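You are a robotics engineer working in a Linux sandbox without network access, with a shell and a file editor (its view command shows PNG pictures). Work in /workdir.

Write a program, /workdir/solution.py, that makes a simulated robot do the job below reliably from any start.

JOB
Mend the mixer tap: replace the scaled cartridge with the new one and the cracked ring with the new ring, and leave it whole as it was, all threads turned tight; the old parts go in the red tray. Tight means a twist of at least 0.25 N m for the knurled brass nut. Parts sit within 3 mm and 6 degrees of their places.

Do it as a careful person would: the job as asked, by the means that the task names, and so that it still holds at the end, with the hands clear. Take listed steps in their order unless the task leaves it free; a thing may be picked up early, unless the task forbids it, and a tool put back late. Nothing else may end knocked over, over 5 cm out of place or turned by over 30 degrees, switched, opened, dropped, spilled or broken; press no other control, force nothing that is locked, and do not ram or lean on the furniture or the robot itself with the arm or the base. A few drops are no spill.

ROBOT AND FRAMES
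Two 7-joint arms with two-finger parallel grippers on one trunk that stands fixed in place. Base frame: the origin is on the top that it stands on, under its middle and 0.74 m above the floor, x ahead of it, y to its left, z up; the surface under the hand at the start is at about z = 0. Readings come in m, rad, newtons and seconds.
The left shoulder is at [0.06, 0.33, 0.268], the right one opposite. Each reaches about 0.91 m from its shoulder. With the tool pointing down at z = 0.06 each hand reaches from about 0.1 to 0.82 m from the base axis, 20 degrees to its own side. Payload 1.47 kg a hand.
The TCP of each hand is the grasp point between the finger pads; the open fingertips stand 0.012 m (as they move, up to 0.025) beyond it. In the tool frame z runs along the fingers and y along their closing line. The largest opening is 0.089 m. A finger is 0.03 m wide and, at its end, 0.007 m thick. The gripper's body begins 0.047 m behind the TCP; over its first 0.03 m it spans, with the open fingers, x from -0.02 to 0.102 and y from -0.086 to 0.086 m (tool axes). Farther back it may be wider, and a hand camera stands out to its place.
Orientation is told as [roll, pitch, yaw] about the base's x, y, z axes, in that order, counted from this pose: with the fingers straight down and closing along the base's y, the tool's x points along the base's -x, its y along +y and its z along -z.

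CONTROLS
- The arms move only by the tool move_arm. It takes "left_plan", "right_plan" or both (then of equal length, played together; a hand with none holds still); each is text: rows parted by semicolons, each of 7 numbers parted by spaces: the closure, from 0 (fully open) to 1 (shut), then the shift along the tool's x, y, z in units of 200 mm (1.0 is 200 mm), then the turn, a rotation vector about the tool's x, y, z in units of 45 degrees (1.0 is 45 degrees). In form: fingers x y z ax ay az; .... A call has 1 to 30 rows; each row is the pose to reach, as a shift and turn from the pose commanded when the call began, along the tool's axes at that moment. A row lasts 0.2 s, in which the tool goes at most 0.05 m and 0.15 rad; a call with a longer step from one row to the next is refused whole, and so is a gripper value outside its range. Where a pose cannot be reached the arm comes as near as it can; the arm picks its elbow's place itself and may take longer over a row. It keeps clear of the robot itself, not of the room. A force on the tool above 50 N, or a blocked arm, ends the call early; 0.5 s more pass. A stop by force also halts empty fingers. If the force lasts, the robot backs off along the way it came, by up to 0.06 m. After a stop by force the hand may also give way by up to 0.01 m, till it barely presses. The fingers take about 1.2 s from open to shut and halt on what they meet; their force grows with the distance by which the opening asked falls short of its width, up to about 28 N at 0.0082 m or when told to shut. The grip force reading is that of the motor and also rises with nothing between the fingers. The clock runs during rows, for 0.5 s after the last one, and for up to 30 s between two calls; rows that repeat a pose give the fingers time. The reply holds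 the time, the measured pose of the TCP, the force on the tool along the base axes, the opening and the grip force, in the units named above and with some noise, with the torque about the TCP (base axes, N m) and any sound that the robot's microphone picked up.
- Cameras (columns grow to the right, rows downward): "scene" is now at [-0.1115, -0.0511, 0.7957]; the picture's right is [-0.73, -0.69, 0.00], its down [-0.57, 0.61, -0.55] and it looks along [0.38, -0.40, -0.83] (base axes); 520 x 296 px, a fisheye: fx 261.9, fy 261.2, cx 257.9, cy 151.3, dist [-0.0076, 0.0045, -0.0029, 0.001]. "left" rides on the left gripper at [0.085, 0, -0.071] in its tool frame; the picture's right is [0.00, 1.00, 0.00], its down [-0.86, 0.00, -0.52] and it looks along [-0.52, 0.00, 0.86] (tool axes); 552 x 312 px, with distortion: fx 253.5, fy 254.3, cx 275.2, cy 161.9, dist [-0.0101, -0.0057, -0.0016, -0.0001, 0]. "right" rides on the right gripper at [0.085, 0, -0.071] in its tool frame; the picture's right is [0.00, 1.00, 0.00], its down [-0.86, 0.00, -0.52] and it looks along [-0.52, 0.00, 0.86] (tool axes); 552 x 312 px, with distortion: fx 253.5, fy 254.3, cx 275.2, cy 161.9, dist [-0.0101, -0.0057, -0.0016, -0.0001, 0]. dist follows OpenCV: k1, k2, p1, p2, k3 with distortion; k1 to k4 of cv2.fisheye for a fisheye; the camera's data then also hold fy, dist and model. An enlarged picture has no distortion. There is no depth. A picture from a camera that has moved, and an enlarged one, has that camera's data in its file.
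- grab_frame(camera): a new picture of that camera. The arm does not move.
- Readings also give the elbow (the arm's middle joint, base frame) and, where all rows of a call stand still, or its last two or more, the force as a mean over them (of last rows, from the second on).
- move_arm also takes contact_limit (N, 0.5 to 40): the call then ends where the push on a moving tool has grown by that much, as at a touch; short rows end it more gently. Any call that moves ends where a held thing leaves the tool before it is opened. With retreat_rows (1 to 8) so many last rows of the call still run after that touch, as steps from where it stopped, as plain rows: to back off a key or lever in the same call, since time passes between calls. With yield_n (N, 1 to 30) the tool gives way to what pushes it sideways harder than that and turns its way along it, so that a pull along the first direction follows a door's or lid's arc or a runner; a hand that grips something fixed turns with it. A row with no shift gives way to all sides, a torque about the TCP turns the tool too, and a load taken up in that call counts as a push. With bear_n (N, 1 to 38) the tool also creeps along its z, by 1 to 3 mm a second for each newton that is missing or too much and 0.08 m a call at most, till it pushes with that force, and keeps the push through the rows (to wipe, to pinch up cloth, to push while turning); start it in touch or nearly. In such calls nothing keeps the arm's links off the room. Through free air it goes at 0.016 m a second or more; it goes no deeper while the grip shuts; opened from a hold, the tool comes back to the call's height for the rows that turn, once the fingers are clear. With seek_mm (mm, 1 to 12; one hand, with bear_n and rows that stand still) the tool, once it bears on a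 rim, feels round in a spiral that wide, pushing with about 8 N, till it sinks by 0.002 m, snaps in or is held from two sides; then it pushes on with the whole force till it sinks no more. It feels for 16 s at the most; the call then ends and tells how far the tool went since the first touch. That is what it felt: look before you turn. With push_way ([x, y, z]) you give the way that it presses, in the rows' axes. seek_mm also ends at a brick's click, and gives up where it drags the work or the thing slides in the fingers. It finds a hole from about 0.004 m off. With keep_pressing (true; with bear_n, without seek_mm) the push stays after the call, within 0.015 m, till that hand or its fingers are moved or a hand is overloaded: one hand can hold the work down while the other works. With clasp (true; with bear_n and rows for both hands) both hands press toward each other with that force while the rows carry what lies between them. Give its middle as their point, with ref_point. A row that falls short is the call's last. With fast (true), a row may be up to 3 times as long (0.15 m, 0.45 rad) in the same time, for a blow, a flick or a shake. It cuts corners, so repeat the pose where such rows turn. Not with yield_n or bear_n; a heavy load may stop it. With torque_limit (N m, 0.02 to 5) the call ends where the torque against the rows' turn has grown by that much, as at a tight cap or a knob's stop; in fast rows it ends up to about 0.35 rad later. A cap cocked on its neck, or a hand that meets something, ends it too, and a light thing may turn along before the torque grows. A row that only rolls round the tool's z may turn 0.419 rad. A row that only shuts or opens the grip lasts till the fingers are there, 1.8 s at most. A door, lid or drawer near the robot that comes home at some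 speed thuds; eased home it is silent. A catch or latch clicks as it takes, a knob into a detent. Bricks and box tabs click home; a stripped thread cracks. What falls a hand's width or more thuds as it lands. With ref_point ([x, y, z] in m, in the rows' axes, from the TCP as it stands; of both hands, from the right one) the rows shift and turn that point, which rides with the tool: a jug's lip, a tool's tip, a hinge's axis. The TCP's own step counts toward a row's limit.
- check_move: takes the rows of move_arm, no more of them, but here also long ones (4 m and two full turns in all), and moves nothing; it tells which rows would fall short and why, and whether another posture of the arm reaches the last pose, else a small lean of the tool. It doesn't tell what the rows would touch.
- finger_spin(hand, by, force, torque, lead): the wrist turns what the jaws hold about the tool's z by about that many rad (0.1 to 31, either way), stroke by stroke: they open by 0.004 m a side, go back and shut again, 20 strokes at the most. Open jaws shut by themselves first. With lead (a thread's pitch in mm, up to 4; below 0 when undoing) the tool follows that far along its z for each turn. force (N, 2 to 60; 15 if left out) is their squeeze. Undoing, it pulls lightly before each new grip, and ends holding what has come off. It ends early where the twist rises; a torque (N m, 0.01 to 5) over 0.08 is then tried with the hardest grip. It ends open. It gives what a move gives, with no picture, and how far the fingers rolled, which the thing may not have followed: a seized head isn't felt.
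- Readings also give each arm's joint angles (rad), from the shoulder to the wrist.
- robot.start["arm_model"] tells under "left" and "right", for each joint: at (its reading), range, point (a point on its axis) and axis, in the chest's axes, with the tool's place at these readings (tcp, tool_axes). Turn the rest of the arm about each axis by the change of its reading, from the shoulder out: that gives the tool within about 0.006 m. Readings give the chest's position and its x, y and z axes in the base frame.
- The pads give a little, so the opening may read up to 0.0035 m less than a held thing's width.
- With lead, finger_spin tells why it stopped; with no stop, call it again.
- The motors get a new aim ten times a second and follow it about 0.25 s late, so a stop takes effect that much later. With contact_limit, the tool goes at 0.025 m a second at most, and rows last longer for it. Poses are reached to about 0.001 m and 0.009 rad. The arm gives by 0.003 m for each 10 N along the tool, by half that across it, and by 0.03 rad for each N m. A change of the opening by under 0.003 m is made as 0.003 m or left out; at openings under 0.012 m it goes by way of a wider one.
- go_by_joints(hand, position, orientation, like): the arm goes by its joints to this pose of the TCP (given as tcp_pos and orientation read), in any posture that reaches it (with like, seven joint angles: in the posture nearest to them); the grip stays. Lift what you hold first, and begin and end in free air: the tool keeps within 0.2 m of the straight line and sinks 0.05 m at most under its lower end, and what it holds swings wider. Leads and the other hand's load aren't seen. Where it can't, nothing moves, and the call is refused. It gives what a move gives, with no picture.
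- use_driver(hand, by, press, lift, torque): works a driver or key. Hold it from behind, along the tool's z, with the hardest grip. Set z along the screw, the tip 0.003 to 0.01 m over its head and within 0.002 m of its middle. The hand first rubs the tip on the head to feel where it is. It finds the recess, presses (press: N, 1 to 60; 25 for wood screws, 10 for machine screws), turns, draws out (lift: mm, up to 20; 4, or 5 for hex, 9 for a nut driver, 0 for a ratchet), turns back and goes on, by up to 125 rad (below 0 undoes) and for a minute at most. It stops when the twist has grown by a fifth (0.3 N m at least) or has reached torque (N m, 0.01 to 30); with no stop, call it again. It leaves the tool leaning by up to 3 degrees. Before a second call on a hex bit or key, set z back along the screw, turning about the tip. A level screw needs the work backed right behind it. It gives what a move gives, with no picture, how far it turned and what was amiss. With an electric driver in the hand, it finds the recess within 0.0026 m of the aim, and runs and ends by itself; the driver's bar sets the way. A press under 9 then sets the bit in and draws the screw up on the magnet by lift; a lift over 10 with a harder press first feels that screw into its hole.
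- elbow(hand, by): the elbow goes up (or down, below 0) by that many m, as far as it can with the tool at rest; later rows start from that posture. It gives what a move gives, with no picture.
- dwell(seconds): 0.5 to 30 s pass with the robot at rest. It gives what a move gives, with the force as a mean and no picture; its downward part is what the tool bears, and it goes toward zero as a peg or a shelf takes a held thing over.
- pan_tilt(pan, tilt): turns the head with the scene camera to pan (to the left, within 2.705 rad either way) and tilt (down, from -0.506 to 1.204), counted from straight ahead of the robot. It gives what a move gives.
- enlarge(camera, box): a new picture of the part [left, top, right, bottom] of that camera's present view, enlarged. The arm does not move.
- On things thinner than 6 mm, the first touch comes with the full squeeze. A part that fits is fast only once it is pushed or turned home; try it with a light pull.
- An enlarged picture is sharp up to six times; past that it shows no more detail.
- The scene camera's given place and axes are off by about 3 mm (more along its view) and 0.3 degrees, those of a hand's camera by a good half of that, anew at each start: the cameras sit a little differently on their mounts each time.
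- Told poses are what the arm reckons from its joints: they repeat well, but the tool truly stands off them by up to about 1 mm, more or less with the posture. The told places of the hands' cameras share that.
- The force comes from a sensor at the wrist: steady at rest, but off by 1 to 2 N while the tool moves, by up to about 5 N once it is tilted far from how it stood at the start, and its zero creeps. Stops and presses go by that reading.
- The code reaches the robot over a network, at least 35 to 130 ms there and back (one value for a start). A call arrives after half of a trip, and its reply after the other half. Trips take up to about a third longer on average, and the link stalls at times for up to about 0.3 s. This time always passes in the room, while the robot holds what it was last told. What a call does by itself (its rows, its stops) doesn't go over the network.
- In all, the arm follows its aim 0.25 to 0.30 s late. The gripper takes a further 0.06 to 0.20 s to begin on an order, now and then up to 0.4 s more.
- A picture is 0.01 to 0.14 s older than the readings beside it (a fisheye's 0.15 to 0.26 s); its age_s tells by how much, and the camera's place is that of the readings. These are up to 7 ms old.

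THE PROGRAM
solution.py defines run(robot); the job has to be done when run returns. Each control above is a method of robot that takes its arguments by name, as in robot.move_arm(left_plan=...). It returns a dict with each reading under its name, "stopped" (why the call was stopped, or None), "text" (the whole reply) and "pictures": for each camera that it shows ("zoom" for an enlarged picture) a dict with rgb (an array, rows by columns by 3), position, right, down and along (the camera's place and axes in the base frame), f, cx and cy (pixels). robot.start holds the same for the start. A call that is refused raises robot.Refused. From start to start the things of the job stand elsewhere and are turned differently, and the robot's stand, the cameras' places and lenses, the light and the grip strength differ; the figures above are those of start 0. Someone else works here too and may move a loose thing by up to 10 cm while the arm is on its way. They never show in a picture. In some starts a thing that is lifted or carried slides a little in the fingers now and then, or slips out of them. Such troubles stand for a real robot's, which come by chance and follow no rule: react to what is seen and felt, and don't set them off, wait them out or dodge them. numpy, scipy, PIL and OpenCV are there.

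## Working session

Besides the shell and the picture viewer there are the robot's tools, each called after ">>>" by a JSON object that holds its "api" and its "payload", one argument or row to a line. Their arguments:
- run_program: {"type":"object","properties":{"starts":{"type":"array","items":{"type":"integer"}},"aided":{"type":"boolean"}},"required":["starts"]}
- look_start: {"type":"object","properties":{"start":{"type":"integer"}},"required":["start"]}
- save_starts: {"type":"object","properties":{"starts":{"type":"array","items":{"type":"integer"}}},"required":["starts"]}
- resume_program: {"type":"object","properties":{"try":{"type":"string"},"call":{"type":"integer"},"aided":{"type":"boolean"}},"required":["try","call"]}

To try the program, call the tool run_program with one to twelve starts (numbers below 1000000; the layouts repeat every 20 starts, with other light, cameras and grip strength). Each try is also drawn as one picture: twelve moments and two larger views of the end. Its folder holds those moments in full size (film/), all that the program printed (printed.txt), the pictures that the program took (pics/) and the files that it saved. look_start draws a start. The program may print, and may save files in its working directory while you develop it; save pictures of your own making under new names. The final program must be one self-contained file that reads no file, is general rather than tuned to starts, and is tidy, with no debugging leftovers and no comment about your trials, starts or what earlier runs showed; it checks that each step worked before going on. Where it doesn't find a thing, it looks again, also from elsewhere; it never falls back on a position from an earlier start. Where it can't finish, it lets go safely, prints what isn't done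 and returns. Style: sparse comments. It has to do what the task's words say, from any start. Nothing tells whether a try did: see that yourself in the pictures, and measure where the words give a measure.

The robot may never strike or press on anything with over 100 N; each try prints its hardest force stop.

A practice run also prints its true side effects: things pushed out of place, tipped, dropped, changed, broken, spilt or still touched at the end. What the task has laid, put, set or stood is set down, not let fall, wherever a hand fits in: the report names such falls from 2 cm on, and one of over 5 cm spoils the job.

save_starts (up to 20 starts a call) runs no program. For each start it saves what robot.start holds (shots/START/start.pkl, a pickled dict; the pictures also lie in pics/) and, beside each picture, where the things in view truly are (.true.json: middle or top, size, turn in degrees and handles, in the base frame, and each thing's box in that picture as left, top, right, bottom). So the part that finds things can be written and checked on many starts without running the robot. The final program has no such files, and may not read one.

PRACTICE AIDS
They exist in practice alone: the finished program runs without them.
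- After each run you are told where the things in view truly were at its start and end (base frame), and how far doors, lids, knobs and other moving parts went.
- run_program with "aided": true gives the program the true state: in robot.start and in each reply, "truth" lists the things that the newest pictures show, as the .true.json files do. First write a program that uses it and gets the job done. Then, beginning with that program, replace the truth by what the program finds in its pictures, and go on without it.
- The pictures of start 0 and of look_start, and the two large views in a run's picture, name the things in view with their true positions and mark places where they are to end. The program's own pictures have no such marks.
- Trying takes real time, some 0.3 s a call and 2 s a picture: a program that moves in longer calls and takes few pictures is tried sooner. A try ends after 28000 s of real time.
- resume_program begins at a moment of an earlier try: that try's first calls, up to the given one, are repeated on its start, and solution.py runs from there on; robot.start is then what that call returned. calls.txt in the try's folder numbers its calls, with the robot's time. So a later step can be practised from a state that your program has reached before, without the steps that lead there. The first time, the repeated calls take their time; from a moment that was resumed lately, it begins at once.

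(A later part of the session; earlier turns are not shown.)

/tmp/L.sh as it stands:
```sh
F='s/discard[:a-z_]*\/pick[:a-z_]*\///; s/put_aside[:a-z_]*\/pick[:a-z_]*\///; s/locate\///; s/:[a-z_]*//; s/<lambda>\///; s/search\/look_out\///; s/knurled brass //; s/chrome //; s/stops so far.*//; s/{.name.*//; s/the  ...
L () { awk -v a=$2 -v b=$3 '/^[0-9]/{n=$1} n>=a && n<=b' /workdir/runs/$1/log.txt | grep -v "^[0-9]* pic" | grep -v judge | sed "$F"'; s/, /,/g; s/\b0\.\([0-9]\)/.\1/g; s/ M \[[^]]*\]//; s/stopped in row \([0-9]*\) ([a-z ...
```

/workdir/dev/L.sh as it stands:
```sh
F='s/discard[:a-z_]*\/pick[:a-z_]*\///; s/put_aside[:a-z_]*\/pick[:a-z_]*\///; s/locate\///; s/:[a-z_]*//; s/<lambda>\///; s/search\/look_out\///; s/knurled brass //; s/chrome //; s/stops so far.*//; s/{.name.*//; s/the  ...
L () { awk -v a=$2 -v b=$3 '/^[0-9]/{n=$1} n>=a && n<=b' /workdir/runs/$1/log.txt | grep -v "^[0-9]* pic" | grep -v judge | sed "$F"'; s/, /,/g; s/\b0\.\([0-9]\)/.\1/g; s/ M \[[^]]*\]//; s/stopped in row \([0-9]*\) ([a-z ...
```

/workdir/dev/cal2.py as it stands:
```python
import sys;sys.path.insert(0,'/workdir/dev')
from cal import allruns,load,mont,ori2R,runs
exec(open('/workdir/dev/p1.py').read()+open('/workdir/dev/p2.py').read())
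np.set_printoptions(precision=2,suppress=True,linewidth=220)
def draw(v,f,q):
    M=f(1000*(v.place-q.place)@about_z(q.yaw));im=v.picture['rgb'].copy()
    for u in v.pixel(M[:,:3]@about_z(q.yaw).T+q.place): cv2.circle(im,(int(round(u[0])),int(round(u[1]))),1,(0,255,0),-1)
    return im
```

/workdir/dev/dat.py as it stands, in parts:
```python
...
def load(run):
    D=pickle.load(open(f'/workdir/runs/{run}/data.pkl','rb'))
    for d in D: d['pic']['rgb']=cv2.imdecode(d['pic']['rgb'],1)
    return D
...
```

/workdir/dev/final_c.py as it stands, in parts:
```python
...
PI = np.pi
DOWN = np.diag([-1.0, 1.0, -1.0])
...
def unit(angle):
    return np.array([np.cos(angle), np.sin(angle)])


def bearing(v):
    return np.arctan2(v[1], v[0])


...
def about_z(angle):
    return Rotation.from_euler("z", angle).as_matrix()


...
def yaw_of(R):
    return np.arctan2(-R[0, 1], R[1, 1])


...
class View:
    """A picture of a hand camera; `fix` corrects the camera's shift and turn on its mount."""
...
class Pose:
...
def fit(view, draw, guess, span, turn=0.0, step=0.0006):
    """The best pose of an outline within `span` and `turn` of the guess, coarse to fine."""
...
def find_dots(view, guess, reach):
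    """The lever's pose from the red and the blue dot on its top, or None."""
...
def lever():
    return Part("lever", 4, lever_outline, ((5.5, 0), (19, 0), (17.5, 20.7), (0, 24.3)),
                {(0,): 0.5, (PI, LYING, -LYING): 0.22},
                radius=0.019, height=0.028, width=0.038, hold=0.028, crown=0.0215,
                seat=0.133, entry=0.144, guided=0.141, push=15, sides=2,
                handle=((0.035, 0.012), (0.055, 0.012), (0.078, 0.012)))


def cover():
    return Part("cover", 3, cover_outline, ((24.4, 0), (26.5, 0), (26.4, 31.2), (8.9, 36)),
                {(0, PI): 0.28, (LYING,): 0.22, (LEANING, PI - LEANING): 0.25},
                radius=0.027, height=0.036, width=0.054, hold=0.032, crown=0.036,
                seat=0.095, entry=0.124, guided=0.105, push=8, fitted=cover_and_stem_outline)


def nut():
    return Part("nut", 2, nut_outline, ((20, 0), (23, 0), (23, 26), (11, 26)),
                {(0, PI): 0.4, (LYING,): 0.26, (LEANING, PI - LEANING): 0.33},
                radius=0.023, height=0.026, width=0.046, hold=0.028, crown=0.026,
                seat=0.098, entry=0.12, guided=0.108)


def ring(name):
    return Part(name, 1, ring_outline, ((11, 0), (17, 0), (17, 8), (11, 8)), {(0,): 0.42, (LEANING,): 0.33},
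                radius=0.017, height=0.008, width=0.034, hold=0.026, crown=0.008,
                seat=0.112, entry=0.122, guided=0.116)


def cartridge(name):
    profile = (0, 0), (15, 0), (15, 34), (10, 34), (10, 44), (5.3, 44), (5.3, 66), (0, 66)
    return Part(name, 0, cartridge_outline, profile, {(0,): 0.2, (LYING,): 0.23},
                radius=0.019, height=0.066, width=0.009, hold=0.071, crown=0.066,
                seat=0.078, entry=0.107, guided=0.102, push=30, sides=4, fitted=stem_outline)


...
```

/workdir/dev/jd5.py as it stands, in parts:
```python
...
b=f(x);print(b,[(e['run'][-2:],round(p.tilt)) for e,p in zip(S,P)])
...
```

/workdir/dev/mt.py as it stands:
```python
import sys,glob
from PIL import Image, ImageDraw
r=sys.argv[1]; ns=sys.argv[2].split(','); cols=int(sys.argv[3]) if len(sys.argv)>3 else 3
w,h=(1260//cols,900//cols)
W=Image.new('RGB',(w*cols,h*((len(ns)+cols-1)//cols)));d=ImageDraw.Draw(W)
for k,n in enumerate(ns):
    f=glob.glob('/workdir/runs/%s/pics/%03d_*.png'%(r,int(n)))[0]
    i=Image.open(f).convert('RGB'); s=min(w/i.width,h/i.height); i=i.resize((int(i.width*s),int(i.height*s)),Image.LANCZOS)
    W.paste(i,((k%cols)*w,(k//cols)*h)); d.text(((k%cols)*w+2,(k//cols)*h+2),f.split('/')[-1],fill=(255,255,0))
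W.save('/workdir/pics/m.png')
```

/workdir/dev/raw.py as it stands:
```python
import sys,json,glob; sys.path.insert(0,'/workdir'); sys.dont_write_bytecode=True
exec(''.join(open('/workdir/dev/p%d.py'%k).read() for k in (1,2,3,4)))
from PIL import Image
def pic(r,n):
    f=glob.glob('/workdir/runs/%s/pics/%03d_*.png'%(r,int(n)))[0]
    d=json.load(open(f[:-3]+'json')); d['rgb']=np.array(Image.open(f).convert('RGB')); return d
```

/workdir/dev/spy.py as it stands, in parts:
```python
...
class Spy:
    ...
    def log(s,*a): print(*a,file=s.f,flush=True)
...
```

```bash
cd /workdir && grep "^fix" runs/051_start260912/log.txt; . dev/L.sh; grep -n "fit_on:cover" runs/051_start260912/log.txt | head -2 | cut -c1-60; L 051_start260912 298 320 170; cat > dev/c1.py <<'EOF'
exec(open('/workdir/dev/raw.py').read())
import re
R='050_start260912'
fix=np.array([float(x) for x in re.findall(r'-?\d+\.\d*',[l for l in open('/workdir/runs/051_start260912/log.txt') if l.startswith('fix left')][0])])/1e3
p0=pic(R,0) if 0 else None
def f(p): return '(%.1f %.1f %.1f s%.2f)'%(*(p.place*1e3),p.score)
def tool(p):
    right,down,along=[np.array(p[k]) for k in('right','down','along')]
    x=-0.855*down-0.518*along; z=-0.518*down+0.855*along
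    return np.array(p['position'])-0.085*x+0.071*z, bearing(-x)
for n in (340,343,348,349,353,358,359,364):
    p=pic(R,n);v=View(p,fix);t,y=tool(p)
    print(n,'tcp',np.round(t*1e3,1),round(np.degrees(y),1),end=' ')
    if n in(348,358):
        print('nut',f(fit(v,nut_outline,Pose(np.array([.244,.148,.098])),(.007,.007,0))));continue
    g=Pose(np.r_[t[:2],0] if n<345 else t-[0,0,.032])
    a=fit(v,cover_outline,g,(.003,.003,0));b=fit(v,cover_outline,Pose(g.place-[0,0,.006*(n>345)]),(.004,.004,.012 if n>345 else .003))
    print(f(a),f(b),'rel',np.round((a.place-t)@about_z(y)*1e3,1),np.round((b.place-t)@about_z(y)*1e3,1))
EOF
python3 dev/c1.py
```

```text
fix left [ 0.4  0.4 -1.6  0.7  1.   0.5]
fix right [0. 0. 0. 0. 0. 0.]
465:305 558.0 fit_on:cover/let_go l   [0.2423, 0.1494, 0.128
298 538.5 fit_on/offer/travel l [.2418,.1474,.1996] [.0,.004,1.885] F [-.1,.4,-.2] g .0537 27
 TRUTH cover [.242,.148,.185] -71.0 0 [.167,.203]
299 539.5 fit_on/offer l [.2421,.1471,.1811] [.0,.004,1.885] F [.1,.0,-.3] g .0537 28
 TRUTH cover [.243,.147,.167] -71.0 0 [.149,.185]
300 541.8 fit_on/offer l cl [.2422,.1471,.1553] [.0,.004,1.885] F [.0,.0,-.7] g .0537 27 CONTACT9
 TRUTH cover [.243,.147,.141] -71.0 3 [.122,.161]
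 fit cover_outline (242.4 148.7 123.2 y-72.0 s0.00) -> (242.2 147.2 123.2 y-72.0 s0.28)
 fit cover_outline (242.4 148.7 117.2 y-72.0 s0.00) -> (242.3 146.7 124.4 y-72.0 s0.36)
302 545.0 fit_on/offer l {'bear_n': 9,'seek_mm': 3} [.243,.1468,.1471] [.005,.0,1.882] F [.0,-.1,.2] g .0537 27 the left tool went since the first touch: [-.0001,.0007,-.
 TRUTH cover [.244,.146,.133] -71.0 10 [.11,.156]
303 553.2 fit_on/offer l {'bear_n': 9,'seek_mm': 3} [.2422,.1491,.1285] [-.011,.028,1.875] F [-.4,.3,1.8] g .0537 27 the left tool went since the first touch: [-.0009,.00
 TRUTH cover [.243,.149,.115] -71.0 1 [.096,.134]
304 556.4 fit_on/push_in l {'bear_n': 8,'yield_n': 3} [.2425,.1492,.1282] [-.007,.031,1.874] F [-2.5,.5,7.7] g .0537 28
305 558.0 fit_on/let_go l [.2423,.1494,.1284] [-.007,.031,1.874] F [-.1,.2,-.1] g .0763 0
 TRUTH cover [.243,.149,.114] -71.0 0 [.096,.132]
306 559.2 fit_on/feel_for/travel l [.2416,.1496,.1672] [-.002,-.007,1.875] F [.2,.2,-.1] g .0763 0
307 560.8 fit_on/feel_for l [.2417,.1496,.1672] [-.002,-.007,1.875] F [.1,.1,-.2] g .026 0
308 562.4 fit_on/feel_for l cl [.2422,.1489,.1563] [.0,-.007,1.875] F [-.1,.4,.6] g .026 0 CONTACT5
309 565.6 fit_on/feel_for l {'bear_n': 38,'yield_n': 3} [.2431,.1488,.1544] [.007,.007,1.875] F [-4.0,5.5,43.7] g .0279 7 heard: snap
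310 567.2 fit_on/feel_for l [.2418,.149,.1539] [.0,.007,1.873] F [1.7,-5.3,19.5] g .0317 2
311 568.2 fit_on/feel_for l [.2417,.149,.1551] [-.004,.005,1.875] F [4.4,-6.6,19.7] g .0231 5
312 569.2 fit_on/feel_for l cl [.2414,.1491,.1555] [-.004,.005,1.876] F [-1.0,1.1,2.5] g .0216 0 CONTACT2
313 570.5 fit_on/feel_for l [.242,.1492,.1748] [-.002,.001,1.876] F [.0,.3,-.1] g .0255 0
314 571.9 fit_on/sight_plate/travel l [.2469,.1402,.2497] [.005,.002,1.831] F [-.1,.5,-.3] g .0889 0
 fit plate_outline (242.2 149.2 .0 y-72.0 s0.00) -> (242.0 148.2 .0 y-71.7 s0.22)
316 574.5 fit_on/pick/travel l [.3791,.1551,.2495] [-.005,-.002,2.124] F [.1,.3,.0] g .0596 0
317 576.9 fit_on/pick/travel l [.3808,.1553,.1157] [.0,.0,2.126] F [-.1,.4,.1] g .0596 0
 find_dots (380.2 155.3 .0 y-58.3 s1.00) -> (379.9 155.5 .0 y-58.1 s1.00)
319 578.3 fit_on/pick/reach_round/travel l [.3804,.1548,.0626] [.0,.0,2.126] F [-.2,.4,.1] g .0596 0
320 579.3 fit_on/pick/reach_round l [.3804,.1549,.0627] [.0,.0,2.126] F [-.1,.4,.1] g .0596 0
340 tcp [381.8 -12.4 114.5] 149.9 (380.8 -12.3 0.0 s0.38) (381.6 -12.8 1.7 s0.50) rel [   0.9    0.4 -114.5] [   0.     0.4 -112.8]
343 tcp [381.1 -13.1  30.9] 149.9 (379.3 -11.4 0.0 s0.26) (381.8 -12.6 1.7 s0.46) rel [  2.4  -0.6 -30.9] [ -0.3  -0.8 -29.1]
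348 tcp [233.7 176.1 198.6] 108.2 nut (242.8 147.3 98.0 s0.35)
349 tcp [233.7 176.1 198.6] 108.2 (232.6 179.9 166.6 s0.22) (233.4 175.7 169.3 s0.45) rel [  4.   -0.1 -32. ] [ -0.2   0.4 -29.3]
353 tcp [243.5 144.5 153.9] 108.2 (242.8 145.7 121.9 s0.23) (243.1 144.3 124.5 s0.37) rel [  1.4   0.3 -32. ] [ -0.1   0.4 -29.5]
358 tcp [233.8 175.1 199.2] 108.0 nut (242.5 147.8 98.0 s0.34)
359 tcp [233.8 175.1 199.2] 108.0 (231.8 177.0 167.2 s0.13) (231.7 179.9 163.1 s0.19) rel [  2.4   1.4 -32. ] [  5.2   0.6 -36.1]
364 tcp [245.9 140.3 149.5] 108.1 (243.6 142.3 117.5 s0.11) (245.1 141.5 108.5 s0.16) rel [  2.7   1.6 -32. ] [  1.4   0.4 -41. ]
```

```bash
cd /workdir && cat dev/dat.py; cat dev/bias.py | head -40; ls runs/*/data.pkl | sed 's/runs.//; s/.data.pkl//' | tr '\n' ' '
```

```text
import pickle,cv2,numpy as np,glob
def load(run):
    D=pickle.load(open(f'/workdir/runs/{run}/data.pkl','rb'))
    for d in D: d['pic']['rgb']=cv2.imdecode(d['pic']['rgb'],1)
    return D
def mont(ims,cols,out='/workdir/pics/m.png',sc=1,labels=None):
    ims=[cv2.resize(i,None,fx=sc,fy=sc,interpolation=cv2.INTER_AREA) if sc!=1 else i for i in ims]
    ims=[np.dstack([i]*3) if i.ndim==2 else i for i in ims]
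    h=max(i.shape[0] for i in ims);w=max(i.shape[1] for i in ims)
    W=np.zeros((h*((len(ims)+cols-1)//cols),w*cols,3),np.uint8)
    for k,i in enumerate(ims):
        y,x=(k//cols)*h,(k%cols)*w
        W[y:y+i.shape[0],x:x+i.shape[1]]=np.clip(i,0,255)
        if labels: cv2.putText(W,labels[k],(x+2,y+11),0,.4,(255,255,0),1)
    cv2.imwrite(out,W[...,::-1])
import sys;sys.path.insert(0,'/workdir/dev')
from cal2 import *
import pickle,os
N={'chrome lever':'lever','chrome cover':'cover','knurled brass nut':'nut','cracked ring':'ring','new ring':'ring','scaled cartridge':'cartridge','new cartridge':'cartridge'}
SEAT=dict(lever=.133,cover=.095,nut=.098,ring=.112,cartridge=.078)
def cases():
    if os.path.exists('/tmp/cases.pkl'): return pickle.load(open('/tmp/cases.pkl','rb'))
    C=[]
    for r,D,fix in allruns():
        g=[d for d in D if d['tag']=='grip']
        for d,n in zip(g,['chrome lever','chrome cover','knurled brass nut','cracked ring','scaled cartridge']):
            t=d['truth'][n];c=np.array(d['truth']['chrome cover' if 'lever' in n else n]['centre'])
            if abs(t['foot_top_z'][0]-SEAT[N[n]])<.0006 and 'cartridge' not in n: C.append((r,n,d['pic'],fix,np.r_[c[:2],SEAT[N[n]]],np.radians(t['yaw'])))
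    for r in ['013_start1','013_start4','013_start8','015_start1','015_start8']:
        for d in load(r):
            if 'fetch/take' in d['tag'] and d.get('fits') and d['fits'][0][3]>.17:
                f=d['fits'][0];C.append((r,d['tag'].split(':')[-1],d['pic'],d['fix'],f[1],f[2]))
    pickle.dump(C,open('/tmp/cases.pkl','wb'));return C
def bias(key,f,C):
    o=[]
    for r,n,pic,fix,p,y in C:
        if key in n:
            v=View(pic,fix);a=fit(v,f,Pose(p,y),(.002,.002,0));b=fit(v,f,a,(.003,.003,.003),step=.0003)
            o.append((n[:3],(b.place[2]-p[2])*1e3,a.score,b.score))
    print(key,' '.join('%s%+.1f'%x[:2] for x in o),'| mean %.2f sd %.2f score %.2f %.2f'%(np.mean([x[1] for x in o]),np.std([x[1] for x in o]),np.mean([x[2] for x in o]),np.mean([x[3] for x in o])))
if __name__=='__main__':
    C=cases()
    for k in ['lever','cover','nut','ring','cartridge']: bias(k,globals()[k+'_outline'],C)
011_start0 011_start2 011_start3 011_start5 012_start10 012_start11 012_start12 012_start13 012_start14 012_start15 012_start16 012_start4 012_start6 012_start7 012_start8 012_start9 013_start1 013_start4 013_start8 014_start1 014_start10 014_start13 014_start17 014_start4 014_start8 015_start1 015_start13 015_start4 015_start8 016_start1 016_start10 016_start13 016_start17 016_start4 017_start20 017_start21 017_start22 017_start23 017_start24 017_start25 017_start26 017_start27 017_start28 017_start29 017_start30 017_start31 019_start32 019_start33 019_start34 019_start35 019_start36 019_start37 019_start38 019_start39 020_start20 023_start20 023_start21 023_start22 024_start24 024_start25 024_start26 024_start28 024_start29 025_start24 025_start26 025_start29 026_start0 026_start1 026_start10 026_start11 026_start2 026_start3 026_start4 026_start5 026_start6 026_start7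 026_start8 030_start40 031_start12 031_start13 031_start14 031_start15 031_start16 031_start40 032_start0 032_start13 032_start15 032_start2 032_start6 032_start9 035_start0 035_start13 035_start16 035_start18 035_start2 035_start6 036_start13 037_start46 037_start47 037_start48 037_start49 037_start50 037_start51 037_start52 037_start53 037_start54 037_start55 037_start56 037_start57 038_start47 038_start58 038_start59 038_start60 038_start61 038_start62 038_start63 038_start64 038_start65 038_start66 038_start67 038_start68 039_start1 039_start10 039_start14 039_start17 039_start3 039_start7 040_start10 040_start11 040_start19 040_start3 040_start4 040_start7 044_start81 045_start81 048_start1 048_start10 048_start13 048_start18 048_start4 048_start7 051_start109 051_start260912 
```

```bash
cd /workdir && cat > dev/g1.py <<'EOF'
exec(open('/workdir/dev/raw.py').read())
import pickle,os
sys.path.insert(0,'/workdir/dev')
from dat import load
from multiprocessing import Pool
PARTS={'lever':lever(),'cover':cover(),'nut':nut(),'ring':ring('ring'),'cartridge':cartridge('cartridge')}
def kind(tag):
    n=[t for t in tag.split('/') if ':' in t]
    return n and n[0].split(':')[1].split('_')[-1]
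def hand(d):
    h=d['hand'];r=d['read']
    R=Rotation.from_euler('xyz',r[h+'_orientation']).as_matrix()@DOWN
    return np.array(r[h+'_tcp_pos']),yaw_of(R)
def cases(run):
    D=pickle.load(open(f'/workdir/runs/{run}/data.pkl','rb'));out=[]
    for i,d in enumerate(D):
        if d['tag'].endswith('reach_round') and d.get('fits') and D[i-1].get('fits'):
            k=kind(d['tag']);later=[]
            for e in D[i+1:]:
                if 'reach_round' in e['tag'] or kind(e['tag'])!=k: break
                if 'check_grip' in e['tag']: later.append(e)
            out.append(dict(run=run,k=k,tag=d['tag'],hover=D[i-1],near=d,later=later))
    return out
if __name__=='__main__':
    runs=sorted(p.split('/')[-2] for p in glob.glob('/workdir/runs/*/data.pkl') if p.split('/')[-2]>='017')
    C=[c for r in runs for c in cases(r)]
    pickle.dump(C,open('/tmp/grip.pkl','wb'))
    from collections import Counter
    print(Counter((c['k'],c['tag'].split(':')[0]) for c in C))
EOF
python3 dev/g1.py
cat > dev/g2.py <<'EOF'
exec(open('/workdir/dev/g1.py').read().split("if __name__")[0])
def view(d):
    p=dict(d['pic']);p['rgb']=cv2.imdecode(p['rgb'],1);return View(p,d['fix'])
def one(c):
    part=PARTS[c['k']];h=c['hover']['fits'][0];t,y=hand(c['near']);F=about_z(y)
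    if h[3]<.2: return None
    g=Pose(h[1],h[2]);vh=view(c['hover']);v=view(c['near'])
    intap=g.place[2]>.05
    o=part.fitted if intap and part.fitted else part.outline
    if c['k']!='lever': g=fit(vh,o,g,(.003,.003,0))
    a=fit(v,o,g,(.003,.003,0)) if c['k']!='lever' else find_dots(v,g,.013) or g
    b=fit(v,part.outline,g,(.004,.004,.004))
    return c['run'],c['k'],intap,((a.place-g.place)@F*1e3),a.score,((b.place-g.place)@F*1e3),b.score
if __name__=='__main__':
    C=pickle.load(open('/tmp/grip.pkl','rb'))
    cv2.setNumThreads(1)
    with Pool(2) as p: O=[o for o in p.map(one,C,8) if o]
    pickle.dump(O,open('/tmp/g2.pkl','wb'))
    for k in PARTS:
        for it in (True,False):
            S=[o for o in O if o[1]==k and o[2]==it]
            if not S: continue
            def st(x): x=np.array(x);return '%+.2f±%.2f[%+.1f,%+.1f]'%(np.median(x),x.std(),np.percentile(x,2),np.percentile(x,98))
            print(k,'tap' if it else 'table',len(S),'fixed x',st([o[3][0] for o in S]),'s%.2f'%np.median([o[4] for o in S]),'| free x',st([o[5][0] for o in S]),'z',st([o[5][2] for o in S]),'s%.2f'%np.median([o[6] for o in S]))
EOF
time OMP_NUM_THREADS=1 python3 dev/g2.py
```

```text
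Counter()
real	0m0.337s
user	0m0.292s
sys	0m0.046s
```

```bash
cd /workdir && grep " pic " runs/051_start260912/log.txt | sed -n '18,32p'; grep " pic " runs/017_start20/log.txt | sed -n '18,28p'
```

```text
46 pic 20 find_spare/locate/search/look_out/candidates/examine:new_cartridge zoom
47 pic 21 find_spare/locate/search/look_out/candidates/examine:new_cartridge zoom
50 pic 22 find_spare/locate/search/look_out/confirm/examine:new_cartridge zoom
53 pic 23 find_spare/locate/search/look_out/orient/find_turn:new_cartridge zoom
57 pic 24 put_aside/pick/sight_tap/measure:lever zoom
60 pic 25 put_aside/pick/reach_round:lever zoom
69 pic 26 put_aside/park/set_down/check_grip:lever zoom
73 pic 27 put_aside/park/set_down/measure:lever zoom
77 pic 28 put_aside/pick/sight_tap/measure:cover zoom
80 pic 29 put_aside/pick/reach_round:cover zoom
88 pic 30 put_aside/park/set_down/check_grip:cover zoom
92 pic 31 put_aside/park/set_down/measure:cover zoom
96 pic 32 put_aside/pick/sight_tap/measure:nut zoom
99 pic 33 put_aside/pick/reach_round:nut zoom
135 pic 34 put_aside/park/set_down/check_grip:nut zoom
43 pic 20 find_spare/recover/search/candidates:new_ring right
44 pic 21 find_spare/recover/search/candidates:new_ring zoom
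45 pic 22 find_spare/recover/search/candidates:new_ring zoom
46 pic 23 find_spare/recover/search/candidates:new_ring zoom
47 pic 24 find_spare/recover/search/candidates:new_ring zoom
49 pic 25 find_spare/recover/search/confirm/measure:new_ring zoom
52 pic 26 put_aside/pick/sight_tap/measure:lever zoom
55 pic 27 put_aside/pick/reach_round:lever zoom
65 pic 28 put_aside/park/set_down/check_grip:lever zoom
69 pic 29 put_aside/park/set_down/measure:lever zoom
73 pic 30 put_aside/pick/sight_tap/measure:cover zoom
```

```bash
cd /workdir && sed -i "s/d\['tag'\].endswith('reach_round')/'reach_round' in d['tag']/; s/c\['tag'\].split(':')\[0\]/c['tag'].split('\/')[0]/" dev/g1.py && python3 dev/g1.py && time OMP_NUM_THREADS=1 python3 dev/g2.py
```

```text
Counter({('cover', 'put_aside'): 74, ('cover', 'pick'): 58, ('nut', 'fit_on'): 57, ('nut', 'put_aside'): 56, ('ring', 'discard'): 54, ('cover', 'fit_on'): 54, ('cartridge', 'discard'): 52, ('ring', 'fit_on'): 52, ('cartridge', 'fit_on'): 51, ('cartridge', 'pick'): 36, ('nut', 'pick'): 33, ('ring', 'pick'): 29, ('lever', 'pick'): 16, ('lever', 'put_aside'): 12, ('lever', 'fit_on'): 12, ('ring', 'put_aside'): 8})
lever tap 20 fixed x -0.19±0.33[-0.8,+0.4] s1.00 | free x +0.84±0.56[-0.1,+1.8] z -0.90±0.75[-2.2,+0.4] s0.43
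lever table 20 fixed x -0.09±0.26[-0.6,+0.2] s1.00 | free x +1.21±0.60[+0.3,+2.4] z -1.18±0.61[-2.3,-0.2] s0.44
cover tap 93 fixed x +0.31±0.56[-0.9,+1.6] s0.24 | free x +0.23±0.76[-1.2,+1.8] z +0.05±0.96[-1.9,+1.9] s0.29
cover table 82 fixed x +0.18±0.79[-1.3,+1.6] s0.36 | free x +0.11±0.84[-0.9,+1.6] z -0.09±1.14[-2.2,+1.8] s0.45
nut tap 76 fixed x -0.05±0.57[-0.8,+1.3] s0.33 | free x -0.38±1.15[-2.5,+2.2] z +0.27±1.12[-2.0,+2.3] s0.37
nut table 70 fixed x +0.26±0.65[-1.0,+1.5] s0.43 | free x -0.19±0.88[-1.6,+1.9] z +0.23±1.08[-1.7,+2.4] s0.48
ring tap 62 fixed x +0.11±0.47[-0.9,+1.1] s0.23 | free x +1.06±0.88[-0.2,+3.0] z -0.90±1.55[-5.5,+1.0] s0.27
ring table 74 fixed x +0.17±0.74[-2.0,+1.2] s0.32 | free x +0.93±1.13[-3.7,+2.0] z -0.92±1.26[-3.2,+1.2] s0.35
cartridge tap 51 fixed x +0.05±0.28[-0.4,+0.6] s0.23 | free x +0.27±0.75[-0.6,+2.0] z -0.37±1.15[-3.1,+1.4] s0.22
cartridge table 79 fixed x +0.21±0.22[-0.3,+0.6] s0.28 | free x +0.46±0.60[-0.7,+1.7] z -0.46±0.90[-2.2,+1.3] s0.29
real	1m21.899s
user	2m33.548s
sys	0m7.641s
```

```bash
cd /workdir && cat > dev/g3.py <<'EOF'
exec(open('/workdir/dev/g2.py').read().split("def one")[0])
N={'lever':'chrome lever','cover':'chrome cover','nut':'knurled brass nut','ring':'new ring','cartridge':'new cartridge'}
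UNDER={'cover':'nut','nut':'ring','ring':'cartridge','lever':'cover'}
def one(run):
    D=pickle.load(open(f'/workdir/runs/{run}/data.pkl','rb'));out=[]
    for i,d in enumerate(D[:-3]):
        if not(d['tag'].startswith('fit_on/pick/reach_round') and d.get('fits') and D[i-1].get('fits')): continue
        k=kind(d['tag']);s,c=D[i+1],D[i+2]
        if k not in UNDER or 'check_grip' not in c['tag'] or not s.get('fits') or N[k] not in c['truth']: continue
        part,under=PARTS[k],PARTS[UNDER[k]]
        h=D[i-1]['fits'][0];g=Pose(h[1],h[2]);t,y=hand(d);F=about_z(y);t2,y2=hand(c);F2=about_z(y2)
        if k!='lever': g=fit(view(D[i-1]),part.outline,g,(.003,.003,0))
        v=view(d);a=fit(v,part.outline,g,(.003,.003,0)) if k!='lever' else find_dots(v,g,.013) or g
        b=fit(v,part.outline,a,(.003,.003,.003),step=.0003)
        tap=fit(view(s),under.fitted or under.outline,Pose(s['fits'][0][1],s['fits'][0][2]),(.003,.003,0))
        vc=view(c);gg=Pose(t2+F2@((a.place-t)@F*[1,0,1]),a.yaw-y+y2)
        a2=fit(vc,part.outline,gg,(.002,.002,0));b2=fit(vc,part.outline,gg,(.003,.003,.003),step=.0003)
        tp=np.array(c['truth'][N[k]]['centre']);tt=np.array(s['truth'][N[UNDER[k]]]['centre'])
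        if k=='lever': tp[:2]-=.035*unit(np.radians(c['truth'][N[k]]['yaw']))
        if k=='ring': tt[:2]-=.0016*unit(np.radians(s['truth'][N['cartridge']]['yaw'])-PI/2)
        true=(tp-tt)@F2;off=(t2-tap.place)@F2
        slide=c['truth'][N[k]]['foot_top_z'][0]-gg.place[2]
        A=(a2.place-t2)@F2;B=(g.place-t)@F*[1,0,1];dd=(b2.place-t2)@F2-(b.place-t)@F;Fr=(b2.place-t2)@F2
        out.append((run,k,slide*1e3,*[((e+off-true)*1e3)[:2] for e in (A,B,B+dd*[1,0,1],Fr)],dd*1e3,a2.score,b2.score))
    return out
if __name__=='__main__':
    runs=sorted(p.split('/')[-2] for p in glob.glob('/workdir/runs/*/data.pkl') if p.split('/')[-2]>='017')
    cv2.setNumThreads(1)
    with Pool(2) as p: O=sum(p.map(one,runs),[])
    pickle.dump(O,open('/tmp/g3.pkl','wb'))
    def st(x): x=np.array(x);return '%+.2f±%.2f[%+.1f,%+.1f]'%(x.mean(),x.std(),x.min(),x.max())
    for k in UNDER:
        S=[o for o in O if o[1]==k and abs(o[2])<2]
        print(k,len(S),'of',sum(o[1]==k for o in O))
        for j,n in enumerate(('fixed','hover','hover+diff','free')): print('  ',n,'x',st([o[3+j][0] for o in S]),'y',st([o[3+j][1] for o in S]))
        print('   diff x',st([o[7][0] for o in S]),'z',st([o[7][2] for o in S]))
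EOF
time OMP_NUM_THREADS=1 python3 dev/g3.py
```

```text
cover 50 of 50
   fixed x +0.34±0.94[-1.9,+2.8] y -0.02±0.49[-1.4,+1.0]
   hover x +0.23±0.53[-1.0,+1.1] y +0.03±0.54[-1.1,+1.2]
   hover+diff x +0.19±0.55[-1.3,+1.1] y +0.03±0.54[-1.1,+1.2]
   free x +0.31±0.53[-0.9,+1.4] y -0.01±0.46[-1.4,+0.8]
   diff x -0.04±0.27[-0.7,+0.6] z -0.07±0.33[-0.8,+0.6]
nut 47 of 51
   fixed x +0.10±1.13[-1.9,+2.3] y +0.06±0.43[-0.8,+1.1]
   hover x +0.00±0.69[-1.7,+1.5] y +0.01±0.43[-0.8,+1.0]
   hover+diff x -0.10±0.72[-2.4,+1.2] y +0.01±0.43[-0.8,+1.0]
   free x -0.35±0.55[-1.3,+1.0] y +0.04±0.41[-0.8,+1.1]
   diff x -0.11±0.45[-1.4,+0.7] z -0.10±0.45[-1.4,+1.2]
ring 46 of 48
   fixed x +0.09±0.70[-1.5,+1.7] y -0.02±0.44[-0.8,+1.1]
   hover x -0.11±0.54[-1.3,+1.2] y +0.02±0.50[-0.9,+1.2]
   hover+diff x -0.16±0.51[-1.5,+0.9] y +0.02±0.50[-0.9,+1.2]
   free x +0.92±0.56[-0.9,+2.5] y -0.02±0.44[-0.8,+1.1]
   diff x -0.05±0.34[-1.1,+0.7] z +0.04±0.36[-0.8,+0.7]
lever 12 of 12
   fixed x -0.38±0.62[-1.3,+0.8] y -0.33±0.42[-1.0,+0.3]
   hover x -0.15±0.52[-1.3,+0.5] y -0.30±0.43[-1.1,+0.4]
   hover+diff x -0.39±0.57[-1.5,+0.5] y -0.30±0.43[-1.1,+0.4]
   free x +0.98±0.60[+0.1,+2.1] y -0.33±0.41[-0.9,+0.4]
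   diff x -0.24±0.21[-0.5,+0.2] z +0.11±0.28[-0.6,+0.5]
real	1m7.193s
user	1m58.751s
sys	0m7.970s
```

```bash
cd /workdir && python3 - <<'EOF'
s=open('dev/g3.py').read()
s=s.replace("b=fit(v,part.outline,a,(.003,.003,.003),step=.0003)","b=fit(v,part.outline,Pose(g.place,a.yaw),(.003,.003,.003),step=.0003)")
s=s.replace("        tp=np","        bias=(b.place-g.place)@F;g3=Pose(t2+F2@((g.place-t)@F*[1,0,1]+bias),a.yaw-y+y2);E=(fit(vc,part.outline,g3,(.002,.002,0)).place-t2)@F2-bias;G=(fit(vc,part.outline,g3,(.002,.002,.002)).place-t2)@F2-bias\n        tp=np")
s=s.replace("(A,B,B+dd*[1,0,1],Fr)","(A,B,E,G)").replace("'hover+diff','free'","'diff fixed z','diff free z'")
open('dev/g4.py','w').write(s)
EOF
OMP_NUM_THREADS=1 python3 dev/g4.py | grep -v "^   diff x"
```

```text
cover 50 of 50
   fixed x +0.34±0.94[-1.9,+2.8] y -0.02±0.49[-1.4,+1.0]
   hover x +0.23±0.53[-1.0,+1.1] y +0.03±0.54[-1.1,+1.2]
   diff fixed z x +0.13±0.58[-1.5,+1.4] y -0.06±0.46[-1.3,+0.7]
   diff free z x +0.19±0.55[-1.2,+1.2] y -0.05±0.45[-1.2,+0.7]
nut 47 of 51
   fixed x +0.10±1.13[-1.9,+2.3] y +0.06±0.43[-0.8,+1.1]
   hover x +0.00±0.69[-1.7,+1.5] y +0.01±0.43[-0.8,+1.0]
   diff fixed z x -0.20±0.80[-2.9,+1.3] y +0.04±0.48[-0.8,+1.0]
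   diff free z x -0.15±0.75[-2.5,+1.1] y +0.03±0.48[-0.8,+0.9]
ring 46 of 48
   fixed x +0.09±0.70[-1.5,+1.7] y -0.02±0.44[-0.8,+1.1]
   hover x -0.11±0.54[-1.3,+1.2] y +0.02±0.50[-0.9,+1.2]
   diff fixed z x -0.12±0.48[-1.1,+0.9] y -0.02±0.48[-1.2,+1.0]
   diff free z x -0.17±0.51[-1.5,+0.8] y -0.02±0.49[-1.2,+1.0]
lever 12 of 12
   fixed x -0.38±0.62[-1.3,+0.8] y -0.33±0.42[-1.0,+0.3]
   hover x -0.15±0.52[-1.3,+0.5] y -0.30±0.43[-1.1,+0.4]
   diff fixed z x -0.31±0.59[-1.2,+0.8] y -0.37±0.36[-0.8,+0.4]
   diff free z x -0.41±0.59[-1.6,+0.5] y -0.38±0.36[-0.8,+0.4]
```

```bash
cd /workdir && grep -v " pic " runs/051_start109/log.txt | grep "^[0-9]" | awk '{print $3}' | sed 's/\/travel//; s/\/look_out.*//' | uniq -c | awk '$1>9' ; python3 - <<'EOF'
import re
L=[l.split() for l in open('/workdir/runs/050_start109/calls.txt')]
s=''.join({'move_arm':'.','enlarge':'z','grab_frame':'F','finger_spin':'S','elbow':'e'}.get(l[3],'?')+('[%s]'%' '.join(l) if len(l)>4 else '') for l in L)
for k in range(0,len(s),100): print(k,s[k:k+100])
EOF
ls runs/050_start109/pics | grep png | sed 's/.png//; s/_zoom//; s/_left/L/; s/_right/R/' | tr '\n' ' '
```

```text
     11 find_spare/locate:new_ring/use_arm_for/calibrate
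     11 find_spare/locate/search
     11 discard/pick:cracked_ring/use_arm_for/calibrate
     11 discard/pick/pull_off:scaled_cartridge
     14 fit_on/feel_for:new_cartridge
     43 fit_on/screw_on/<genexpr>/tighten:nut
     10 fit_on/screw_on/<genexpr>/tighten:nut
0 ....Fzzz..Fz.F.F..e.z..z..z..z..z...Fzzz..z..Fzzz..z..z..z..z........z...z...z..z.....e.z...z...z...
100 .z...................................z...z.....z..z..z..z..z..z..z......F.z...z.F..z....z...........
200 ....F.z...z.F..F..e..z....z....zz.......................z....z....zz...........z..z....zz...SS.z....
300 .............z...z....zz.................F..z...z......Fzz.Fzzzzzzzzz..zz.........Fz.Fzzzzzzzzz..zz.
400 ........Fz.Fzzzzzzzzz..zzz.........Fzz.Fzzzzzzzzz..zz.........Fzz.Fzzzzzzzzz..zzz..e.......Fz.Fzzzzz
500 zzzz..zz.......................F.Fzzzzzzzzz..z.......Fz..z.e.F..z....z....zz................z..
000L 000R 000_scene 006L 007 008 009 013R 014 017L 019R 026 030 033 037 041 046L 047 048 049 053 056L 057 058 060 063 067 071 074 085 090 095 099 108 113 118 123 168 173 180 183 186 190 193 196 199 207R 209 213 216R 219 224 241R 243 248 250R 253R 260 265 270 271 297 302 308 309 322 325 330 331 340 358 362 368 369 388L 391 395 402L 403 404 406L 407 408 409 410 412 413 414 415 416 419 420 431L 432 434L 435 436 437 438 439 440 441 442 443 446 447 458L 459 461L 462 463 464 465 466 467 468 469 470 474 475 476 486L 487 488 490L 491 492 493 494 495 496 497 498 500 503 504 514L 515 516 518L 519 520 521 522 523 524 525 527 528 531 532 533 544L 545 547L 548 549 550 551 552 553 554 556 557 560 561 586L 588L 589 590 591 592 593 594 595 596 597 601 609L 610 613 617L 620 625 631 632 649 
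```

```bash
cd /workdir && python3 dev/mt.py 050_start109 388,406,434,461,490,518,547,588,609 3 && sed -n '345,560p' runs/050_start109/calls.txt | awk '$4!="enlarge"{printf "%s:%.1f%s ", $1,$2-p,($4=="move_arm"?"":substr($4,1,1))} {p=$2}'
```

```text
346:1.5 347:1.0 348:2.7 350:2.3 351:2.1 352:0.6 353:1.6 354:2.9 355:1.2 356:0.1g 359:1.3 360:0.1g 370:4.2 371:1.2 374:5.7 375:1.7 376:1.6 377:2.6 378:4.0 379:1.1 380:1.0 381:3.6 382:1.3 383:0.1g 385:1.3 386:0.1g 396:4.0 397:1.3 400:5.8 401:1.6 402:1.7 403:2.5 404:2.0 405:1.1 406:1.0 407:3.7 408:1.2 409:0.1g 411:1.3 412:0.1g 422:3.8 423:1.2 427:5.7 428:1.6 429:1.6 430:2.5 431:4.1 432:1.0 433:1.1 434:3.6 435:1.3 436:0.1g 439:1.4 440:0.1g 450:3.8 451:1.3 454:5.7 455:1.6 456:1.6 457:2.5 458:4.1 459:1.0 460:1.1 461:3.6 462:1.3 463:0.1g 466:1.3 467:0.1g 477:3.9 478:1.3 482:5.7 483:1.7 484:1.2e 485:1.6 486:2.5 487:4.1 488:1.0 489:1.1 490:3.6 491:1.3 492:0.1g 494:1.3 495:0.1g 505:3.9 506:1.2 509:4.9 510:1.5 511:1.0 512:9.1 513:2.9 514:1.0 515:1.1 516:1.2 517:1.1 518:10.1 519:1.4 520:3.2 521:1.0 522:4.7 523:2.8 524:1.3 525:2.0 526:5.3 527:1.5 528:3.1 529:1.1 530:3.4 531:1.3 532:0.0g 533:2.1 534:0.1g 544:4.3 545:1.3 547:2.3 548:3.0 549:4.3 550:1.0 551:1.1 552:2.8 553:1.3 554:0.1g 556:2.9 557:1.4 559:4.8 560:1.9e 
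```

View /workdir/pics/m.png

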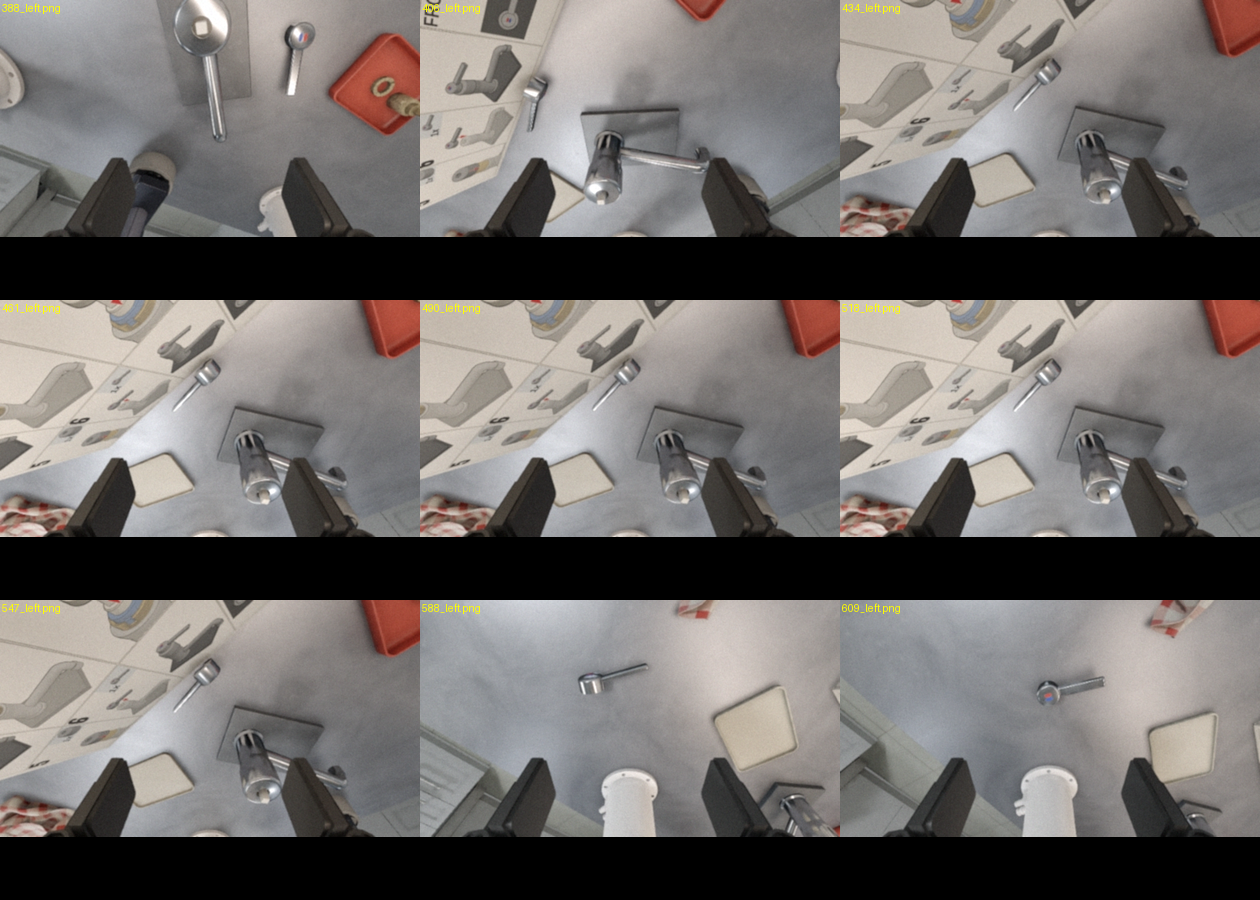

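```bash
cd /workdir && cat > solution.py <<'EOF'
def run(robot):
    r=robot.start
    print(r['text'][:900]); print(r['stopped'])
    p=robot.grab_frame(camera='left')
    print([t for t in p.get('truth',[]) if 'lever' in t['name'] or 'leaflet' in t['name']])
    robot.grab_frame(camera='scene')
EOF
```

```text
(no output)
```

>>> {"api": "resume_program", "payload": {
  "try": "050_start109",
  "call": 404,
  "aided": true
}}

```text
start 109: the program ran to its end; ended at 741 s after 2 calls; force stops 1, the hardest at 50 N; side effects: none; picture: runs/052_start109/film.png
truly, at the start (base frame, m): mixer tap body middle [0.266, 0.007, 0.054], turned -142.0 degrees; new cartridge middle [0.344, 0.312, 0.037], turned -101.0 degrees; new ring middle [0.333, 0.243, 0.008], turned -101.0 degrees; chrome cover middle [0.315, 0.046, 0.113], turned -142.0 degrees; chrome lever middle [0.287, 0.024, 0.147], turned -142.0 degrees; scrap tray top [0.381, -0.269, 0.004], turned -90.0 degrees; red tray middle [0.381, -0.269, 0.013], turned -90.0 degrees; leaflet middle [0.567, 0.07, 0.133], turned -86.0 degrees; parts tray middle [0.34, 0.277, 0.006], turned -101.0 degrees
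truly, at the end (base frame, m): mixer tap body middle [0.267, 0.008, 0.054], turned -141.0 degrees; chrome cover middle [0.315, 0.046, 0.113], turned -140.0 degrees; chrome lever middle [0.458, 0.063, 0.015], turned 93.0 degrees; scaled cartridge middle [0.378, -0.308, 0.037], turned 180.0 degrees; cracked ring middle [0.381, -0.263, 0.008], turned -112.0 degrees; scrap tray top [0.381, -0.269, 0.004], turned -90.0 degrees; leaflet middle [0.57, 0.071, 0.133], turned -86.0 degrees; parts tray middle [0.34, 0.277, 0.006], turned -101.0 degrees; red tray middle [0.381, -0.269, 0.013], turned -90.0 degrees
t: 740.6
left_tcp_pos: [0.4448, 0.0274, 0.0625]
left_orientation: [0.004, 0.0, 0.524]
left_contact_force: [-0.1, 0.2, 0.5]
left_moment: [0.0, -0.01, 0.01]
left_finger_gap: 0.0
left_finger_force: 20.8
left_joint angles: [-0.251, 0.538, 0.962, 2.122, -0.627, 0.799, -1.513]
left_elbow: [0.2411, 0.3319, 0.5039]
right_tcp_pos: [0.2995, -0.5203, 0.4191]
right_orientation: [-0.002, -0.005, -3.14]
right_contact_force: [0.2, -0.5, 0.4]
right_moment: [0.08, 0.05, 0.0]
right_finger_gap: 0.0888
right_finger_force: 0.0
right_joint angles: [0.681, -0.88, -0.681, 1.923, -0.539, 1.925, 0.0]
right_elbow: [-0.0739, -0.4809, 0.486]
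left joints allow a turn about the tool's z of: [1.745, -5.061]
chest position: [-0.0001, -0.0, 0.2678]
chest axes: [[1.0, 0.0, 0.0], [0.0, 1.0, 0.0], [0.0, 0.0, 1.0]]
head pan, tilt: [0.068, 1.016]
stops so far: 1, the hardest at 50 N
stopped in row 7 (left hand): the force on 
stopped in row 7 (left hand): the force on the tool passed its limit at 50 N (the readings are from after the stop); the commanded pose is now the measured one
[{'name': 'chrome lever', 'centre': [0.458, 0.063, 0.015], 'size': [0.108, 0.038, 0.028], 'yaw': 93.0, 'tilt': 90, 'foot_top_z': [-0.011, 0.04]}, {'name': 'leaflet', 'centre': [0.57, 0.071, 0.133], 'size': [0.42, 0.193, 0.265], 'yaw': -86.0, 'tilt': 0, 'foot_top_z': [0.0, 0.265]}]
```

```bash
cd /workdir && python3 - <<'EOF'
import pickle,numpy as np
O=pickle.load(open('/tmp/g3.pkl','rb'))
for o in O:
    if abs(o[2])>=2 or abs(o[5][0])>1.2 or abs(o[4][0])>1.2: print(o[0],o[1],'slide %.1f'%o[2],'fixed %.1f hover %.1f dfix %.1f dfree %.1f'%tuple(x[0] for x in o[3:7]),np.round(o[7],1),'%.2f %.2f'%o[8:])
EOF
```

```text
017_start20 nut slide 0.0 fixed 1.6 hover 1.5 dfix 0.9 dfree 0.9 [-0.4  0.2 -0.1] 0.36 0.50
017_start22 cover slide -0.5 fixed -1.9 hover -1.0 dfix -1.5 dfree -1.2 [-0.3 -0.7 -0.2] 0.22 0.38
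017_start23 nut slide -0.1 fixed -1.1 hover -1.7 dfix -1.6 dfree -1.5 [ 0.3 -0.4 -0.1] 0.47 0.47
017_start28 nut slide -0.5 fixed -1.7 hover -1.4 dfix -1.4 dfree -1.2 [ 0.1  0.5 -0.2] 0.40 0.53
017_start29 lever slide -0.5 fixed -0.8 hover -1.3 dfix -1.2 dfree -1.6 [-0.2 -1.1  0.4] 0.40 0.52
017_start31 nut slide -6.3 fixed -4.8 hover -0.7 dfix -1.5 dfree -2.8 [-4.7 -0.3 -2.1] 0.08 0.19
024_start28 ring slide -0.1 fixed -1.0 hover -1.3 dfix -0.9 dfree -1.5 [-0.2 -0.9  0.7] 0.20 0.36
026_start10 nut slide -1.2 fixed -1.9 hover -1.4 dfix -2.9 dfree -2.5 [-1.  -0.6 -0.4] 0.37 0.46
026_start2 nut slide -3.9 fixed -4.8 hover -0.3 dfix -4.5 dfree -0.2 [ 0.1 -0.4 -3.8] 0.18 0.49
026_start5 ring slide 4.2 fixed 3.3 hover 0.4 dfix 2.8 dfree 0.1 [-0.1  0.   3.7] 0.18 0.35
026_start7 nut slide -0.5 fixed -1.7 hover -1.0 dfix -1.6 dfree -1.2 [-0.3 -0.2 -0.3] 0.40 0.49
037_start46 ring slide -0.3 fixed 0.8 hover 1.2 dfix 0.1 dfree 0.1 [-1.1  0.6  0. ] 0.29 0.29
037_start50 nut slide -4.2 fixed -3.1 hover 0.5 dfix -3.9 dfree 0.3 [-0.3  0.3 -4.1] 0.16 0.48
037_start55 nut slide 1.3 fixed 1.3 hover -0.5 dfix 1.3 dfree -0.2 [ 0.4 -0.3  1.2] 0.41 0.48
037_start56 nut slide -2.7 fixed -4.6 hover -1.2 dfix -4.7 dfree -0.9 [ 0.3  0.1 -2.8] 0.18 0.46
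038_start47 ring slide 4.0 fixed -1.7 hover -0.5 dfix -2.6 dfree 1.4 [1.9 0.5 3.5] 0.13 0.25
038_start61 nut slide -0.1 fixed -1.7 hover -0.8 dfix -1.5 dfree -1.3 [-0.5 -0.2 -0.1] 0.35 0.50
038_start65 cover slide 0.1 fixed 1.3 hover 1.0 dfix 1.4 dfree 1.1 [0.2 0.5 0.3] 0.32 0.46
038_start68 nut slide -1.8 fixed -1.4 hover 1.2 dfix -1.1 dfree 0.7 [-0.6  0.  -1.4] 0.30 0.50
```

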